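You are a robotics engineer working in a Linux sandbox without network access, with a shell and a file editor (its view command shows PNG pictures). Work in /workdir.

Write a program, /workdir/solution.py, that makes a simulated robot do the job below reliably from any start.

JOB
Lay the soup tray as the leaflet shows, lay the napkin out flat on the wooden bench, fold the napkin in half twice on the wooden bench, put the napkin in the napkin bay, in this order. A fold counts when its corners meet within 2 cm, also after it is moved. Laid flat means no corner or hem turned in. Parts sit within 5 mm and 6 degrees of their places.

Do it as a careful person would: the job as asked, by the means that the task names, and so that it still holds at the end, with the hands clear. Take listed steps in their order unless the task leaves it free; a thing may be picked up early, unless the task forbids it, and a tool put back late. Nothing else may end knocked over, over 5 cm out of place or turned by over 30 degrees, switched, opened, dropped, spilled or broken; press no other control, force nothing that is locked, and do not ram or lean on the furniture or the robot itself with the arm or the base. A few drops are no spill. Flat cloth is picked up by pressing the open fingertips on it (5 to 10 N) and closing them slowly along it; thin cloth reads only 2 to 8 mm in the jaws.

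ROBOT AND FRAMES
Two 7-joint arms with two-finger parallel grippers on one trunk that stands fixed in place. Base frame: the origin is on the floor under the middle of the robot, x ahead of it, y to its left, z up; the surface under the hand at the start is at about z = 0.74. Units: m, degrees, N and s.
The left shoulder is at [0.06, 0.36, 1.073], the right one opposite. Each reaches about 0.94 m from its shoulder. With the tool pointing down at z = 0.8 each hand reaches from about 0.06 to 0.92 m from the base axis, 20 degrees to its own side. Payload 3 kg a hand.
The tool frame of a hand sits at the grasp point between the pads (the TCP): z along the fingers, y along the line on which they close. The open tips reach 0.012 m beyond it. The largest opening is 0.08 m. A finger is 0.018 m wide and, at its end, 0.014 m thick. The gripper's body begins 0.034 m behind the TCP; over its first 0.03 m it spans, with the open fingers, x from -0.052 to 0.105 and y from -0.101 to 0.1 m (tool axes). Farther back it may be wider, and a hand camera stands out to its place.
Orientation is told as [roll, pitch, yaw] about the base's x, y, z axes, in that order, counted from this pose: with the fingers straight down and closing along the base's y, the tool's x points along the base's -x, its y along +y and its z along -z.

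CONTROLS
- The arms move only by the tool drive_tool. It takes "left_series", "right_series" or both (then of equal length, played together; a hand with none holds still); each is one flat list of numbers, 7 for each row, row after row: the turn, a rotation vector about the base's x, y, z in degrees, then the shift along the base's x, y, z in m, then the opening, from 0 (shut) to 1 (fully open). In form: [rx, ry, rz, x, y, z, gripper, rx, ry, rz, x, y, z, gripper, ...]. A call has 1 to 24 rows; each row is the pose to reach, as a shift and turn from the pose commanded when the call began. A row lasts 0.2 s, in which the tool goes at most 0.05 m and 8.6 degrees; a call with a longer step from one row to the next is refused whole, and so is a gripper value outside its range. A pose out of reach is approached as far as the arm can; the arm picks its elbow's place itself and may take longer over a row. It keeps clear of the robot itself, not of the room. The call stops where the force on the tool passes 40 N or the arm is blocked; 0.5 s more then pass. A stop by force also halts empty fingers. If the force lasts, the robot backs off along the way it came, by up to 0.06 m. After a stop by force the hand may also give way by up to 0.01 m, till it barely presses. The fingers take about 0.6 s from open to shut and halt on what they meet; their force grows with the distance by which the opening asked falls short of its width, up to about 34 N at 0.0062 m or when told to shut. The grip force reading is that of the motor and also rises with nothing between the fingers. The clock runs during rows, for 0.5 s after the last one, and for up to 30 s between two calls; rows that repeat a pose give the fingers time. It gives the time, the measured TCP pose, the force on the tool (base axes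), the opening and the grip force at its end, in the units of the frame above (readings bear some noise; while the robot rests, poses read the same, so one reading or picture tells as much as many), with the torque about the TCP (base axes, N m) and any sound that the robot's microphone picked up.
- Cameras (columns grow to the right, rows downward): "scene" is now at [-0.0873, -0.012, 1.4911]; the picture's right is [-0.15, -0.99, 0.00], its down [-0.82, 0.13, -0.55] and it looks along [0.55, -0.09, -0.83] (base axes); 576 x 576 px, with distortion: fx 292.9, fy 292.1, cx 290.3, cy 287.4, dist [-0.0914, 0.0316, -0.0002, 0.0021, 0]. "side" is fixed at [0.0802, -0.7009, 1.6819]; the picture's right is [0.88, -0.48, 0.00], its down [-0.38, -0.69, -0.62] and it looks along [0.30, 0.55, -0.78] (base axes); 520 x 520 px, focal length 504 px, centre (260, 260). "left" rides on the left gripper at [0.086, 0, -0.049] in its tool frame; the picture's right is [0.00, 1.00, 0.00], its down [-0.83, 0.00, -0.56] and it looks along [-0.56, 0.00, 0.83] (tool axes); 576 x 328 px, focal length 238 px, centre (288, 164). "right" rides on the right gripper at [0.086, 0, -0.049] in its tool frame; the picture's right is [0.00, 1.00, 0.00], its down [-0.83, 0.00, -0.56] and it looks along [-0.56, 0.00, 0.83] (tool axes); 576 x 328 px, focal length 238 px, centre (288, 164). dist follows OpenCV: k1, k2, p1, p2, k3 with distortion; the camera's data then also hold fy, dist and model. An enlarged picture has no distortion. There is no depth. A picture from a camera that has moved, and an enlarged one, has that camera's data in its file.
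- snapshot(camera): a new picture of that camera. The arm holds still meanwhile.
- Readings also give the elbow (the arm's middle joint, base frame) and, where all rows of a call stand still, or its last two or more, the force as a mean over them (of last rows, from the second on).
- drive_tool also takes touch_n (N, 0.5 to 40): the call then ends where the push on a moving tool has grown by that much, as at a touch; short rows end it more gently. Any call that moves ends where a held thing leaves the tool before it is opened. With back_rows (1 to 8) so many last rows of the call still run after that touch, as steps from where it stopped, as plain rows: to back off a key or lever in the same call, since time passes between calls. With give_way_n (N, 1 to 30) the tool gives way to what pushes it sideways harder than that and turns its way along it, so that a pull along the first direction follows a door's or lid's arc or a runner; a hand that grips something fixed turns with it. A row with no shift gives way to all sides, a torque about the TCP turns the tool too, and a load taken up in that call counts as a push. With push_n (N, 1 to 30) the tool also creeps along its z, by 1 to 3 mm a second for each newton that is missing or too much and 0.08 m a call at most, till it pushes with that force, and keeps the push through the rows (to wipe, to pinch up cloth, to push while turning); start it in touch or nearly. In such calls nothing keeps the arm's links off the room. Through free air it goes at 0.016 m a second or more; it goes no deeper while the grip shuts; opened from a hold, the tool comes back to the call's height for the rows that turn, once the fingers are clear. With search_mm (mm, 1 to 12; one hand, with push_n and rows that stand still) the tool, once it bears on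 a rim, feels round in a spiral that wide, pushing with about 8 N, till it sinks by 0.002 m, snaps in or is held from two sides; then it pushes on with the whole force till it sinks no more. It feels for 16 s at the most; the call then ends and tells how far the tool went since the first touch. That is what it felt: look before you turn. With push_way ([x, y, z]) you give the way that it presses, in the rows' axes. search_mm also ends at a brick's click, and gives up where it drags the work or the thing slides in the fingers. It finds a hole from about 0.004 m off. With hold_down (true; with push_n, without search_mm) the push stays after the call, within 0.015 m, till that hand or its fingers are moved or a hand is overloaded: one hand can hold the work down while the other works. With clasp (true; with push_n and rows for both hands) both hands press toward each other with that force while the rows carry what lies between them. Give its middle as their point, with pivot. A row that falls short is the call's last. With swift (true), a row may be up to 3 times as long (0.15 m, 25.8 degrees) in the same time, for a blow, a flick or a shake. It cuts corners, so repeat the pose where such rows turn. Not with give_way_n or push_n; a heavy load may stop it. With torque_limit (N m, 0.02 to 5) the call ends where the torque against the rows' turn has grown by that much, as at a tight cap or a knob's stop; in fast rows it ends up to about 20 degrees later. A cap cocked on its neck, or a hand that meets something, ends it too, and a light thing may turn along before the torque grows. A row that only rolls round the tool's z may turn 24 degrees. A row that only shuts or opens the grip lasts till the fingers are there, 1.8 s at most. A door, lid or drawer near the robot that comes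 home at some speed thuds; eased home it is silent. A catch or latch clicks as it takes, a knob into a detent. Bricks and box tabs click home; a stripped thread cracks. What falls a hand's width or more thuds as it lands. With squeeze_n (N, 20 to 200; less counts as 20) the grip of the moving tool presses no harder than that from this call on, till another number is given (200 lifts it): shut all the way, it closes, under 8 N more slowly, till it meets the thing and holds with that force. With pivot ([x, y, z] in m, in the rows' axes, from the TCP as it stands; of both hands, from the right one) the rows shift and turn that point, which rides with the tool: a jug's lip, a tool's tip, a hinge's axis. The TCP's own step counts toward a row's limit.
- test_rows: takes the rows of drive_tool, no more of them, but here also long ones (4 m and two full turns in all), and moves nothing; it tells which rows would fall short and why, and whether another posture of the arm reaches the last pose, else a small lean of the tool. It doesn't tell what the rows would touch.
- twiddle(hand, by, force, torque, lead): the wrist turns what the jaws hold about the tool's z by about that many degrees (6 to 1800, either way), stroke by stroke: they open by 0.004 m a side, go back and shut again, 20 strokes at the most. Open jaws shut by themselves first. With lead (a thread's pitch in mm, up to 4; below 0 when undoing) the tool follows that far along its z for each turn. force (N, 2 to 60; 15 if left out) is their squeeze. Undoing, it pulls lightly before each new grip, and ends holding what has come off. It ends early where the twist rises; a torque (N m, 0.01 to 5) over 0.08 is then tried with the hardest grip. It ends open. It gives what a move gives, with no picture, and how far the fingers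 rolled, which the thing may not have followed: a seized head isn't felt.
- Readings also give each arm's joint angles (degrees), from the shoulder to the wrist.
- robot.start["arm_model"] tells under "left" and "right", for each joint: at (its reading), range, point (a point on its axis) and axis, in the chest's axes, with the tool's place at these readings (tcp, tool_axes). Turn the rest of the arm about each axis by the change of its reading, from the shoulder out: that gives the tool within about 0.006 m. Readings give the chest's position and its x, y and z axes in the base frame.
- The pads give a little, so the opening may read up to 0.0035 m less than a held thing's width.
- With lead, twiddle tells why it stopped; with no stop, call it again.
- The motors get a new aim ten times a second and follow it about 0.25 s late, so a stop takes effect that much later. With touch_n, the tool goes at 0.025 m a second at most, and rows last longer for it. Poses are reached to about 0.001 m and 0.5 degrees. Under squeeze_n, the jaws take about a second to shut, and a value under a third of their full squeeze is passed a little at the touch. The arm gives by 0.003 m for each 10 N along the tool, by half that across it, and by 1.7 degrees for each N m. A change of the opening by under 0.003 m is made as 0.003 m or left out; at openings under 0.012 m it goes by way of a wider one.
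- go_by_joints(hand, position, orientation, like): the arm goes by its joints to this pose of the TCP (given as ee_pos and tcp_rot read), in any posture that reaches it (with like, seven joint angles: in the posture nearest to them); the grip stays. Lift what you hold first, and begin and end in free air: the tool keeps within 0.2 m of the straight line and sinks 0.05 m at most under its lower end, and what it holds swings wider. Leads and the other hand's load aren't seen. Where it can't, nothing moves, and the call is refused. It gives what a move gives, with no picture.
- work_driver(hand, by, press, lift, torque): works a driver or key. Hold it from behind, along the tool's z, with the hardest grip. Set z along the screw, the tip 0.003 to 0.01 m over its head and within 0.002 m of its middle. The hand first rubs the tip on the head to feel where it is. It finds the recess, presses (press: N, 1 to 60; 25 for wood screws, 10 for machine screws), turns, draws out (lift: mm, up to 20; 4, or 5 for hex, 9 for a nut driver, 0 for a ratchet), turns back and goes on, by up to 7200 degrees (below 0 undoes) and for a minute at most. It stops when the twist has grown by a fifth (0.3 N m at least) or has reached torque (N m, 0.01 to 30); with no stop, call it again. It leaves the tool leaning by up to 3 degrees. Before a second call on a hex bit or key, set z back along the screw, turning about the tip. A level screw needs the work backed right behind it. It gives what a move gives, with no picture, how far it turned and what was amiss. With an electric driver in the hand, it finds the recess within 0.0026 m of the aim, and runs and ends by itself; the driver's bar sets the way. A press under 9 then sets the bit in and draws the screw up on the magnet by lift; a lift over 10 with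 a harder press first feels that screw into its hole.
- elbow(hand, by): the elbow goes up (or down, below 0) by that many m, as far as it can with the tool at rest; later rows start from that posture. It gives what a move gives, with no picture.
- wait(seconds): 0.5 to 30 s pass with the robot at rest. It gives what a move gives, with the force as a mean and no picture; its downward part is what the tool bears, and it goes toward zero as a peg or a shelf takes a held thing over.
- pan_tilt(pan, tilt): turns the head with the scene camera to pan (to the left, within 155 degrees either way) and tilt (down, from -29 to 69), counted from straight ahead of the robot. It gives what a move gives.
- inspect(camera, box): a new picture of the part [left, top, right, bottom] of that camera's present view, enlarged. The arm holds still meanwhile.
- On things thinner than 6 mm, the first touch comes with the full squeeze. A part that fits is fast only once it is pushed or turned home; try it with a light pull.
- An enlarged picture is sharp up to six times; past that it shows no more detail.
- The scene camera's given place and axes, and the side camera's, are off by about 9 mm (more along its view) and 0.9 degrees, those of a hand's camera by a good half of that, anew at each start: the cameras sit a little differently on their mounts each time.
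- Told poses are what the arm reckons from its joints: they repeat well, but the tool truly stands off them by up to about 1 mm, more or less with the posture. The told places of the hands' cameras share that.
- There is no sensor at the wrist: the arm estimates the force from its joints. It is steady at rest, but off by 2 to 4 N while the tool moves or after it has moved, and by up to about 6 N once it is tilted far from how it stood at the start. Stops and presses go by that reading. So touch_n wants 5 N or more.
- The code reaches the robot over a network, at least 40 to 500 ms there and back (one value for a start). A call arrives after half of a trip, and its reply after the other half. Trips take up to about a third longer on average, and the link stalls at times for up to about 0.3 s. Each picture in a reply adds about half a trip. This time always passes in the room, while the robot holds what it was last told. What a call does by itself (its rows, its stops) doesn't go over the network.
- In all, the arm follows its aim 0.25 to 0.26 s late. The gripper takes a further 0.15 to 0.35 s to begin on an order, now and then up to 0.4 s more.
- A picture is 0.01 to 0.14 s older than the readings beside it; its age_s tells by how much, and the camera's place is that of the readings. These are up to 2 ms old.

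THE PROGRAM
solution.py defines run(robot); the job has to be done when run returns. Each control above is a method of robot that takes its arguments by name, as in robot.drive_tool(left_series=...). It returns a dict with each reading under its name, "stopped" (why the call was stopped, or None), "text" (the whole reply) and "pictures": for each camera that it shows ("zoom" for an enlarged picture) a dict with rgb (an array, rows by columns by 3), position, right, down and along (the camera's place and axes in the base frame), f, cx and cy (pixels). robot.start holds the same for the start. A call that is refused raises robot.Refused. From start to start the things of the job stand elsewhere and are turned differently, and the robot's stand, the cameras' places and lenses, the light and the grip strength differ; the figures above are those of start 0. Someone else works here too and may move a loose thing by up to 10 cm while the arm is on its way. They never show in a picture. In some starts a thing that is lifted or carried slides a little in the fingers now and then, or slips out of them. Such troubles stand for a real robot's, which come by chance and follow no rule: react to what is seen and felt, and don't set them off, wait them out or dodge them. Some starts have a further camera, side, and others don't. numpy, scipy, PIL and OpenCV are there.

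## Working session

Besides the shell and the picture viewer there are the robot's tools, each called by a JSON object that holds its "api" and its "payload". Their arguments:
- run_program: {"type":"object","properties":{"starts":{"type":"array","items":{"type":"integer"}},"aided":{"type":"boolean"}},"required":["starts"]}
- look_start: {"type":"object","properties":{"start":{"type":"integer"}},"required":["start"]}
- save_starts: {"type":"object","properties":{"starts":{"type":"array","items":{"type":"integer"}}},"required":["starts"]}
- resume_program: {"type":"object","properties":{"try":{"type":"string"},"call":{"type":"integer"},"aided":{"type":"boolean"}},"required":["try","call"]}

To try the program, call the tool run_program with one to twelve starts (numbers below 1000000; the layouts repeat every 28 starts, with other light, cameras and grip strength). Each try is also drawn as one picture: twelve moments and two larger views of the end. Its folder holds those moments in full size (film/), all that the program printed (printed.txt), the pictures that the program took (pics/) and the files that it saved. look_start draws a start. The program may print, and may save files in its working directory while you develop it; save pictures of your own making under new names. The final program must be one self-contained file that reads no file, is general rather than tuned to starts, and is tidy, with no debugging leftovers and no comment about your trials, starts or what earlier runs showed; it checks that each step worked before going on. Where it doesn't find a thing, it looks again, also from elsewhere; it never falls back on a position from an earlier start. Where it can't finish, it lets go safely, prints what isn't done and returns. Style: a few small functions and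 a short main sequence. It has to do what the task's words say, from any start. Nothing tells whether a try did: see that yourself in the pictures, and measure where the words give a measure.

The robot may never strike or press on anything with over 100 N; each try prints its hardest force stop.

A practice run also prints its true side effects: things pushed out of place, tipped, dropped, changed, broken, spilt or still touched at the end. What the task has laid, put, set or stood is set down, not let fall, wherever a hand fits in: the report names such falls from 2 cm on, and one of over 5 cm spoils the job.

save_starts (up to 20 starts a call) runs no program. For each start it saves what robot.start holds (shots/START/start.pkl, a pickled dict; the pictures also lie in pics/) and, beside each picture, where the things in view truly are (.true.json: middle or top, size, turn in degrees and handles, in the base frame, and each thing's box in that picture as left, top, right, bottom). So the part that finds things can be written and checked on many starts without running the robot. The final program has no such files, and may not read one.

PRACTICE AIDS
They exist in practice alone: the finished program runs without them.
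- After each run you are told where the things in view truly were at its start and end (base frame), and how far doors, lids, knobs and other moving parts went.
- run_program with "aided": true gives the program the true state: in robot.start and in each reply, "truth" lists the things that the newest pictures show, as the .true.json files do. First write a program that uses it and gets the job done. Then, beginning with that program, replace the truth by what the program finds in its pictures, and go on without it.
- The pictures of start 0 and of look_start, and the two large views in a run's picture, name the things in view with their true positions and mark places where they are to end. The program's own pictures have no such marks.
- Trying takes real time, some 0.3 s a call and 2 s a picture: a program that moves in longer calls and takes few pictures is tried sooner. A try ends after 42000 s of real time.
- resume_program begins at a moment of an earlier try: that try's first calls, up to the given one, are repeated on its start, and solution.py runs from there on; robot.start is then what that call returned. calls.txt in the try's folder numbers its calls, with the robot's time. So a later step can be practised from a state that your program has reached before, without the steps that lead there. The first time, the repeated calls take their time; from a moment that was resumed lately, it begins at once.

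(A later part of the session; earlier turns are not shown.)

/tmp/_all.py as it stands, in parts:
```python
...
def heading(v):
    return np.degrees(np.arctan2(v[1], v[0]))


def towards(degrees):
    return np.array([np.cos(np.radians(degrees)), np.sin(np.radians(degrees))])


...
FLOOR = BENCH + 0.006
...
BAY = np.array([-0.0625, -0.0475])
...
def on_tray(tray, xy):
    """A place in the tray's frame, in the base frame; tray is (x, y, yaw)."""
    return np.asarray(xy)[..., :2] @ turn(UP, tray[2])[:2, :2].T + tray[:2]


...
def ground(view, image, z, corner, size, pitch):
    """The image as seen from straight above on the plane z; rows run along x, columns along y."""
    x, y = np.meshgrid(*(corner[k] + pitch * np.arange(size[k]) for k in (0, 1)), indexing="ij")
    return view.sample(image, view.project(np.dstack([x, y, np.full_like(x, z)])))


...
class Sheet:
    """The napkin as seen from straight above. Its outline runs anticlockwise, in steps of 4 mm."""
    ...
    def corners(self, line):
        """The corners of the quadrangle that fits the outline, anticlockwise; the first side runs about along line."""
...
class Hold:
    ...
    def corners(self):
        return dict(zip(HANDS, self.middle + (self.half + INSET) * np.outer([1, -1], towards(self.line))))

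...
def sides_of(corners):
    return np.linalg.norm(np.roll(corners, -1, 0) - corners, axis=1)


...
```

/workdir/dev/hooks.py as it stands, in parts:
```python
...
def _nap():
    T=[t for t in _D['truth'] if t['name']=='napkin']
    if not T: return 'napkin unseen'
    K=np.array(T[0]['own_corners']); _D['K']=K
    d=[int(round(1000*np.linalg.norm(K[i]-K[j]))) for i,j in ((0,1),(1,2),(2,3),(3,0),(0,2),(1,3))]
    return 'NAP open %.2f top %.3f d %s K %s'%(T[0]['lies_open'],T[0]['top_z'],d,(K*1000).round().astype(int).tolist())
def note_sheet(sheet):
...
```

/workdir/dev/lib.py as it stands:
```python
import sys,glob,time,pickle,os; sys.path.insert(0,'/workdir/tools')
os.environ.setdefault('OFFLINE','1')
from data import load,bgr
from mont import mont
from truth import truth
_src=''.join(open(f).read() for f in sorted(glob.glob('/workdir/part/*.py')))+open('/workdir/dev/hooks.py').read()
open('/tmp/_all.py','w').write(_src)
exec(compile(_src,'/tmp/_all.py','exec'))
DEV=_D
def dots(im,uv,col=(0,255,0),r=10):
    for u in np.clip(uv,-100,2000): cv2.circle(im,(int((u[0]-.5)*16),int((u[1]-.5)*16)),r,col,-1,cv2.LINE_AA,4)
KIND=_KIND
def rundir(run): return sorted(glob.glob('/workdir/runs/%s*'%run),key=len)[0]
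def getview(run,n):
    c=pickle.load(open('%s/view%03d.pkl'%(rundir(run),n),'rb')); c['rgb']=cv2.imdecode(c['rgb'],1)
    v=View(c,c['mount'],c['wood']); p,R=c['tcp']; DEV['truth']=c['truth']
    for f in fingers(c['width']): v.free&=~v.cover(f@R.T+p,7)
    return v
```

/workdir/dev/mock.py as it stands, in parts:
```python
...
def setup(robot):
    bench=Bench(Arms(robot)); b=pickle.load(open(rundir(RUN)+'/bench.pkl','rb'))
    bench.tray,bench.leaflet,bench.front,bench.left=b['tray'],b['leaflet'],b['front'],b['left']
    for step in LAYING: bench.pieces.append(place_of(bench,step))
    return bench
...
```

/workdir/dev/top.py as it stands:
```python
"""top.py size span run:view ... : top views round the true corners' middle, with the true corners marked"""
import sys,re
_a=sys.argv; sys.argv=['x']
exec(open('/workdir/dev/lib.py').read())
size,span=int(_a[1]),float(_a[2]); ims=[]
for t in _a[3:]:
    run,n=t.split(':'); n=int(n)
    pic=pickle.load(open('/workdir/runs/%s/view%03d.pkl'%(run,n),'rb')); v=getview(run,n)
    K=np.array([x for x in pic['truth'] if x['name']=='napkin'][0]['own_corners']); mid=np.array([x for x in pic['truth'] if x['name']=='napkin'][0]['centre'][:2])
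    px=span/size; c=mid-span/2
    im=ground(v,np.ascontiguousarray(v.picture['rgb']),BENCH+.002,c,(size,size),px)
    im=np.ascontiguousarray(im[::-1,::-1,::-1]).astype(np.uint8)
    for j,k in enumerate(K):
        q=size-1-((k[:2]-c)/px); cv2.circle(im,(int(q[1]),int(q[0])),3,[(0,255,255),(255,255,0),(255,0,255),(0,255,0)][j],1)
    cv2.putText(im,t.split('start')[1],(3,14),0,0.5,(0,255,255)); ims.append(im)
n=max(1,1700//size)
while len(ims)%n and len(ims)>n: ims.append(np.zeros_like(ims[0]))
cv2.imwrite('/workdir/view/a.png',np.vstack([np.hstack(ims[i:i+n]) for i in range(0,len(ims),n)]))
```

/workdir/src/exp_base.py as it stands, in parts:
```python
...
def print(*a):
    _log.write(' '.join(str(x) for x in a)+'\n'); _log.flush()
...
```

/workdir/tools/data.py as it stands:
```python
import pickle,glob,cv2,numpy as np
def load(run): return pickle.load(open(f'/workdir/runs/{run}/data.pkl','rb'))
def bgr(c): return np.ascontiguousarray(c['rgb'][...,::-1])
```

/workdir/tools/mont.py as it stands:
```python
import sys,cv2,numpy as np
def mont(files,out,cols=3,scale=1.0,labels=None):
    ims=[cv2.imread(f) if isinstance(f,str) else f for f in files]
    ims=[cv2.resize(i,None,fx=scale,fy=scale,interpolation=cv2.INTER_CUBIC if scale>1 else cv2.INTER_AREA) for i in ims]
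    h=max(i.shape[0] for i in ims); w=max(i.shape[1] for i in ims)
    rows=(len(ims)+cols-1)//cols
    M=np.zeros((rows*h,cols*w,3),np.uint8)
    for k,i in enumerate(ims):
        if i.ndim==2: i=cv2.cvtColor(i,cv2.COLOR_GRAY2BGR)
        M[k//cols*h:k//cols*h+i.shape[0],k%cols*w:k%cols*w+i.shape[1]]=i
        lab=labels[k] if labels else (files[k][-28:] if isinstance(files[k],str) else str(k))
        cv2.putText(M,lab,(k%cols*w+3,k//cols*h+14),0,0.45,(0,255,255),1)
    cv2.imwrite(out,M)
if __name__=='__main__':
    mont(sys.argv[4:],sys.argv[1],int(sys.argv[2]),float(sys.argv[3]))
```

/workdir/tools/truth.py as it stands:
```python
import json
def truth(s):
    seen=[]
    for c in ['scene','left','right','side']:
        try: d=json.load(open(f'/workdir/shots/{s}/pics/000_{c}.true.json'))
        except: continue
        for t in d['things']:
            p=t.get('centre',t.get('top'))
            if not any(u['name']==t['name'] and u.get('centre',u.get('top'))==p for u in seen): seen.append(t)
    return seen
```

```bash
cd /workdir; for s in 0 1 3 7 13 15 20; do echo "== $s"; grep -E "^(bay|laid|STAGE [23]|TROUBLE)|^  (in bay|away|open )" runs/073_start$s/log.txt | sed -E 's/ K \[\[.*//; s/NAP open//' | cut -c1-130 | tail -12; done
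```

```text
== 0
  in bay (0.003 0.0781)  0.21 top 0.818 d [20, 23, 11, 14, 15, 29]
  open (0.0463 0.0781)  0.22 top 0.792 d [18, 25, 9, 13, 13, 25]
  away (0.0463 0.0781)  0.24 top 0.777 d [14, 28, 4, 14, 18, 23]
laid [0.1305 0.1631 0.1557 0.1612] 0.09941
STAGE 3 t=504  0.24 top 0.777 d [14, 28, 4, 14, 18, 23]
laid [0.1438 0.1529 0.1562 0.1586] 0.09909
STAGE 3 t=519  0.24 top 0.776 d [13, 28, 21, 9, 20, 8]
laid [0.1414 0.1451 0.1632 0.1618] 0.09901
STAGE 3 t=534  0.24 top 0.775 d [9, 28, 36, 15, 27, 10]
laid [0.1402 0.1481 0.1683 0.1604] 0.09925
STAGE 3 t=548  0.25 top 0.776 d [9, 28, 47, 23, 28, 20]
TROUBLE the napkin is not in its bay
== 1
  open (0.0457 0.078)  0.26 top 0.783 d [20, 14, 53, 49, 8, 65]
  away (0.0457 0.078)  0.26 top 0.783 d [20, 14, 43, 37, 8, 56]
STAGE 2 t=406  0.26 top 0.783 d [20, 14, 43, 37, 8, 56]
bay (451.5 361.5 40) 0
  in bay (0.003 0.078)  0.22 top 0.814 d [29, 36, 55, 40, 16, 43]
  open (0.046 0.078)  0.24 top 0.793 d [28, 28, 56, 41, 14, 53]
  away (0.046 0.078)  0.25 top 0.775 d [21, 12, 53, 43, 10, 63]
laid [0.1247 0.1625 0.1648 0.1677] 0.09265
STAGE 3 t=459  0.25 top 0.775 d [21, 12, 53, 43, 10, 63]
TROUBLE the napkin did not come to lie well in its bay
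== 3
bay (453.5 363.5 40) 0
  in bay (0.0027 0.0782)  0.21 top 0.821 d [27, 4, 23, 35, 24, 26]
  open (0.0462 0.0782)  0.22 top 0.798 d [22, 4, 20, 14, 18, 23]
  away (0.0462 0.0782)  0.23 top 0.776 d [21, 4, 19, 20, 18, 22]
laid [0.1614 0.1487 0.1578 0.1328] 0.1007
STAGE 3 t=665  0.23 top 0.776 d [21, 4, 19, 20, 18, 22]
laid [0.1485 0.146 0.1611 0.1389] 0.09886
STAGE 3 t=685  0.24 top 0.777 d [19, 8, 21, 32, 17, 29]
laid [0.1475 0.1496 0.1587 0.1389] 0.09849
STAGE 3 t=702  0.24 top 0.778 d [24, 9, 22, 44, 28, 31]
laid [0.1427 0.1551 0.1601 0.1365] 0.09786
STAGE 3 t=720  0.24 top 0.778 d [27, 10, 22, 52, 32, 32]
== 7
  open (0.0464 0.0777)  0.25 top 0.791 d [21, 13, 14, 9, 10, 25]
  away (0.0464 0.0777)  0.25 top 0.791 d [25, 8, 14, 7, 18, 20]
STAGE 2 t=661  0.25 top 0.791 d [25, 8, 14, 7, 18, 20]
bay (444.2 354.2 40) 0
  in bay (0.003 0.0777)  0.22 top 0.820 d [28, 6, 19, 17, 22, 23]
  open (0.0458 0.0777)  0.23 top 0.796 d [24, 9, 15, 5, 17, 21]
  away (0.0458 0.0777)  0.24 top 0.776 d [20, 3, 17, 5, 16, 20]
laid [0.1251 0.1723 0.1569 0.1583] 0.09399
STAGE 3 t=722  0.24 top 0.776 d [20, 3, 17, 5, 16, 20]
TROUBLE the napkin did not come to lie well in its bay
== 13
  open (0.0462 0.0777)  0.26 top 0.773 d [13, 36, 46, 36, 43, 45]
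  away (0.0462 0.0777)  0.26 top 0.772 d [13, 18, 45, 28, 27, 39]
STAGE 2 t=588  0.26 top 0.772 d [13, 18, 45, 28, 27, 39]
bay (266.7 356.7 33) 1.829
  in bay (0.0026 0.0777)  0.17 top 0.816 d [17, 20, 46, 30, 26, 44]
  open (0.0462 0.0777)  0.21 top 0.811 d [21, 28, 40, 29, 29, 47]
  away (0.0462 0.0777)  0.24 top 0.784 d [21, 7, 42, 29, 19, 47]
laid [0.1583 0.1452 0.1522 0.1443] 0.1052
STAGE 3 t=644  0.24 top 0.784 d [21, 7, 42, 29, 19, 47]
laid [0.1497 0.1327 0.1634 0.156] 0.08983
STAGE 3 t=664  0.24 top 0.786 d [22, 8, 43, 29, 19, 49]
== 15
bay (448.1 358.1 40) 0
  in bay (0.0028 0.0777)  0.23 top 0.811 d [26, 25, 18, 8, 26, 24]
  open (0.0456 0.0777)  0.24 top 0.792 d [28, 9, 18, 2, 20, 26]
  away (0.0456 0.0777)  0.25 top 0.775 d [27, 14, 15, 4, 17, 27]
laid [0.1364 0.1647 0.1526 0.1624] 0.1029
STAGE 3 t=502  0.25 top 0.775 d [27, 14, 15, 4, 17, 27]
laid [0.14 0.168 0.1543 0.15] 0.09922
STAGE 3 t=520  0.25 top 0.776 d [27, 29, 2, 2, 3, 28]
laid [0.1473 0.1653 0.1559 0.153] 0.09821
STAGE 3 t=537  0.26 top 0.780 d [28, 44, 16, 3, 16, 29]
laid [0.1502 0.1657 0.1538 0.1501] 0.09733
STAGE 3 t=553  0.26 top 0.785 d [28, 55, 25, 4, 29, 32]
== 20
  open (0.0463 0.0775)  0.26 top 0.769 d [20, 11, 37, 49, 16, 39]
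  away (0.0463 0.0775)  0.26 top 0.761 d [14, 7, 37, 48, 12, 35]
STAGE 2 t=648  0.26 top 0.761 d [14, 7, 37, 48, 12, 35]
bay (449.6 359.6 40) 0
  in bay (0.0031 0.0775)  0.21 top 0.814 d [45, 24, 41, 27, 30, 49]
  open (0.0461 0.0775)  0.22 top 0.794 d [39, 20, 38, 43, 23, 36]
  away (0.0461 0.0775)  0.23 top 0.783 d [23, 10, 38, 51, 16, 33]
laid [0.1571 0.1567 0.1618 0.1234] 0.08844
STAGE 3 t=702  0.23 top 0.783 d [23, 10, 38, 51, 16, 33]
TROUBLE the napkin did not come to lie well in its bay
```

```bash
cd /workdir && for s in 5 11 12 21; do echo "== $s"; grep -B7 "could not be carried" runs/073_start$s/log.txt | grep -E "go t|hang|pinched" | sed -E 's/ K \[\[.*//' | cut -c1-400; done
```

```text
== 5
  go t=196.4 r=1180  {'push_n': 9} (l [0.4661 0.4744 0.7552] [0.1 -9 -106.7] err 1 [2.4 -3.9 8.8] 0.0066 0.7) (r [0.4274 0.3406 0.7555] [0 -9.6 73.6] err 2.1 [0.9 -1.5 9.3] 0.0071 0.7)
  go t=197.9 r=1193   (l [0.4657 0.4746 0.7552] [-0.1 -9.2 -106.8] err 1.1 [-0.2 -4.1 7.2] 0.0022 33.7) (r [0.4266 0.3407 0.7554] [-0.3 -9.6 73.5] err 1.4 [1 -0.1 7.2] 0.0018 29.4)
  pinched (0.0022 0.0018) NAP open 0.41 top 0.766 d [68, 299, 74, 287, 243, 334]
  go t=201.8 r=1242   (l [0.432 0.4864 0.9261] [0.1 -9.9 -106.5] err 274.8 [0.1 -1.6 -0.6] 0.0022 33.9) (r [0.3933 0.3454 0.9086] [0.3 -9.1 73.4] err 240.6 [-1.3 0.6 -0.6] 0.0018 29.4)
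  go t=204.5 r=1266   (l [0.386 0.4532 0.9494] [-5.7 -10 -100] err 213.5 [0 -3.1 -1] 0.0022 34) (r [0.3525 0.3022 0.9429] [0.4 -9.2 81] err 172 [-0.1 2.5 -0.3] 0.0018 28.9)
  hang (0.0022 0.0018) NAP open 0.14 top 0.958 d [75, 270, 79, 195, 241, 244]
  go t=207.2 r=1300   (l [0.4008 0.4803 1.004] [-2 -10.1 -104.3] err 31.1 [-1.1 -3 -1.8] 0.0022 33.9) (r [0.3612 0.3355 0.9986] [-0.1 -10 76.4] err 38.5 [-1 -0.2 -0.4] 0.0018 29.4)
== 11
  go t=377.3 r=2687   (l [0.5293 0.5597 0.7539] [0.1 0.1 -110.1] err 1 [-0.3 0 7.9] 0.007 3.8) (r [0.435 0.3039 0.7541] [-0.2 -0.2 69.8] err 1.1 [-0.6 1.3 7.1] 0.0021 13.9)
  go t=378.7 r=2707   (l [0.5284 0.5591 0.7541] [0.1 0 -110.1] err 2.1 [1.5 0.9 2.7] 0.0065 2.7) (r [0.4348 0.3036 0.7541] [-0.2 -0.2 69.8] err 2 [-0.7 1.9 3.9] 0.0021 13.2)
  pinched (0.0065 0.0021) NAP open 0.85 top 0.767 d [291, 251, 292, 249, 390, 379]
  go t=380.6 r=2738 stopped in row 4 (left hand): the held thing left the tool; the commanded pose is now the measured one  (l [0.5458 0.5517 0.8661] [0.1 0.1 -109.8] err 334 [0 0.2 -1.2] 0 17.9) (r [0.4533 0.295 0.8653] [-0.1 -2 70.2] err 335.5 [-0.8 0.7 1.8] 0.0021 13.2)
  go t=383.8 r=2784   (l [0.8302 0.4905 1.031] [8.6 -0.3 -110.4] err 0.5 [1.6 0.2 -2.7] 0 18.1) (r [0.7385 0.2429 1.032] [-27.7 -51.1 86.8] err 1.5 [-1 2.6 -0.6] 0.0021 13.1)
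  hang (0 0.0021) NAP open 0.16 top 1.048 d [230, 154, 173, 196, 304, 75]
  go t=386.9 r=2826   (l [0.5853 0.5379 1.03] [0 -0.1 -109.9] err 0.9 [0 -1.3 -0.5] 0 18.8) (r [0.4946 0.2819 1.03] [-1 -6.5 70.3] err 2.7 [-0.2 1.5 1.6] 0.0021 13.3)
== 12
  go t=376.6 r=2524   (l [0.7477 0.3616 0.7535] [0.3 0 -141.3] err 1 [0.6 -1.4 6.8] 0.0076 4.1) (r [0.5353 0.1938 0.7536] [-0.2 -0.2 38.9] err 1.7 [0.2 -1 8.4] 0.0022 36)
  go t=378.0 r=2546   (l [0.7465 0.3621 0.7535] [0.3 -0.1 -141.3] err 2.4 [0.8 -0.7 4.3] 0.0076 4.1) (r [0.5351 0.1938 0.7537] [-0.2 -0.2 38.9] err 1.9 [0.8 -0.4 5.4] 0.0022 36.1)
  pinched (0.0076 0.0022) NAP open 0.88 top 0.762 d [281, 243, 306, 257, 395, 374]
  go t=379.6 r=2571 stopped in row 3 (left hand): the held thing left the tool; the commanded pose is now the measured one  (l [0.7195 0.3826 0.8343] [0 -0.2 -134.9] err 358.4 [-0.7 -0.7 -1] 0 27.8) (r [0.5294 0.1897 0.8353] [0 0.1 45.1] err 340.1 [0.5 0.6 0.7] 0.0022 35.8)
  go t=382.4 r=2599   (l [0.4884 0.5745 1.03] [0 -0.1 -130.1] err 0.5 [-1.2 0.2 -0.2] 0 28.1) (r [0.3146 0.367 1.03] [1.4 -5 49.8] err 0.6 [0.3 -0.5 -0.2] 0.0022 35.9)
  hang (0 0.0022) NAP open 0.22 top 1.033 d [223, 223, 178, 147, 44, 308]
  go t=384.4 r=2611   (l [0.605 0.443 1.03] [-0.3 0 -120.2] err 0.7 [-1.5 0.6 -0.1] 0 28) (r [0.4684 0.2095 1.03] [0 -0.3 60.1] err 0.9 [-0.4 -0.1 1] 0.0022 36.1)
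== 21
  go t=293.8 r=1967   (l [0.5755 0.4683 0.7534] [-0.1 -2.9 -137.5] err 0.9 [-1 -1.9 7.6] 0.0025 4.2) (r [0.4356 0.3409 0.7554] [0 -5.9 42.6] err 1.4 [2.6 -2.1 8.7] 0.0022 25.6)
  go t=295.1 r=1986   (l [0.5752 0.4685 0.7535] [-0.1 -3 -137.5] err 1.9 [-0.3 -1.7 3.6] 0.0025 4) (r [0.4354 0.3408 0.7555] [-0.1 -5.9 42.6] err 1.9 [2.7 -1.4 5.9] 0.0022 25.3)
  pinched (0.0025 0.0022) NAP open 0.32 top 0.781 d [129, 172, 195, 109, 301, 24]
  go t=301.1 r=2063   (l [0.2037 0.4501 1.028] [-17.2 -14.4 -88.1] err 6.7 [0.7 -0.9 0.3] 0.0025 4) (r [0.2151 0.2637 1.027] [0 -3 86.6] err 19.9 [0.8 -0.8 -1.2] 0.0022 25.6)
  go t=301.8 r=2070   (l [0.204 0.45 1.028] [-17.2 -14.4 -88.1] err 6.9 [0.7 -1 0.3] 0.0025 4.1) (r [0.2142 0.2634 1.027] [0 -3 86.6] err 19 [0.7 -0.6 -0.6] 0.0022 24.9)
  hang (0.0025 0.0022) NAP open 0.16 top 1.034 d [73, 179, 219, 214, 248, 200]
  go t=304.7 r=2105   (l [0.4675 0.5173 1.032] [-0.3 -16.1 -119.8] err 1.4 [0.5 -1 0] 0.0022 4.1) (r [0.3744 0.355 1.032] [0 -16.5 60.4] err 0.9 [0.3 -1.6 -1.3] 0.0022 25.4)
```

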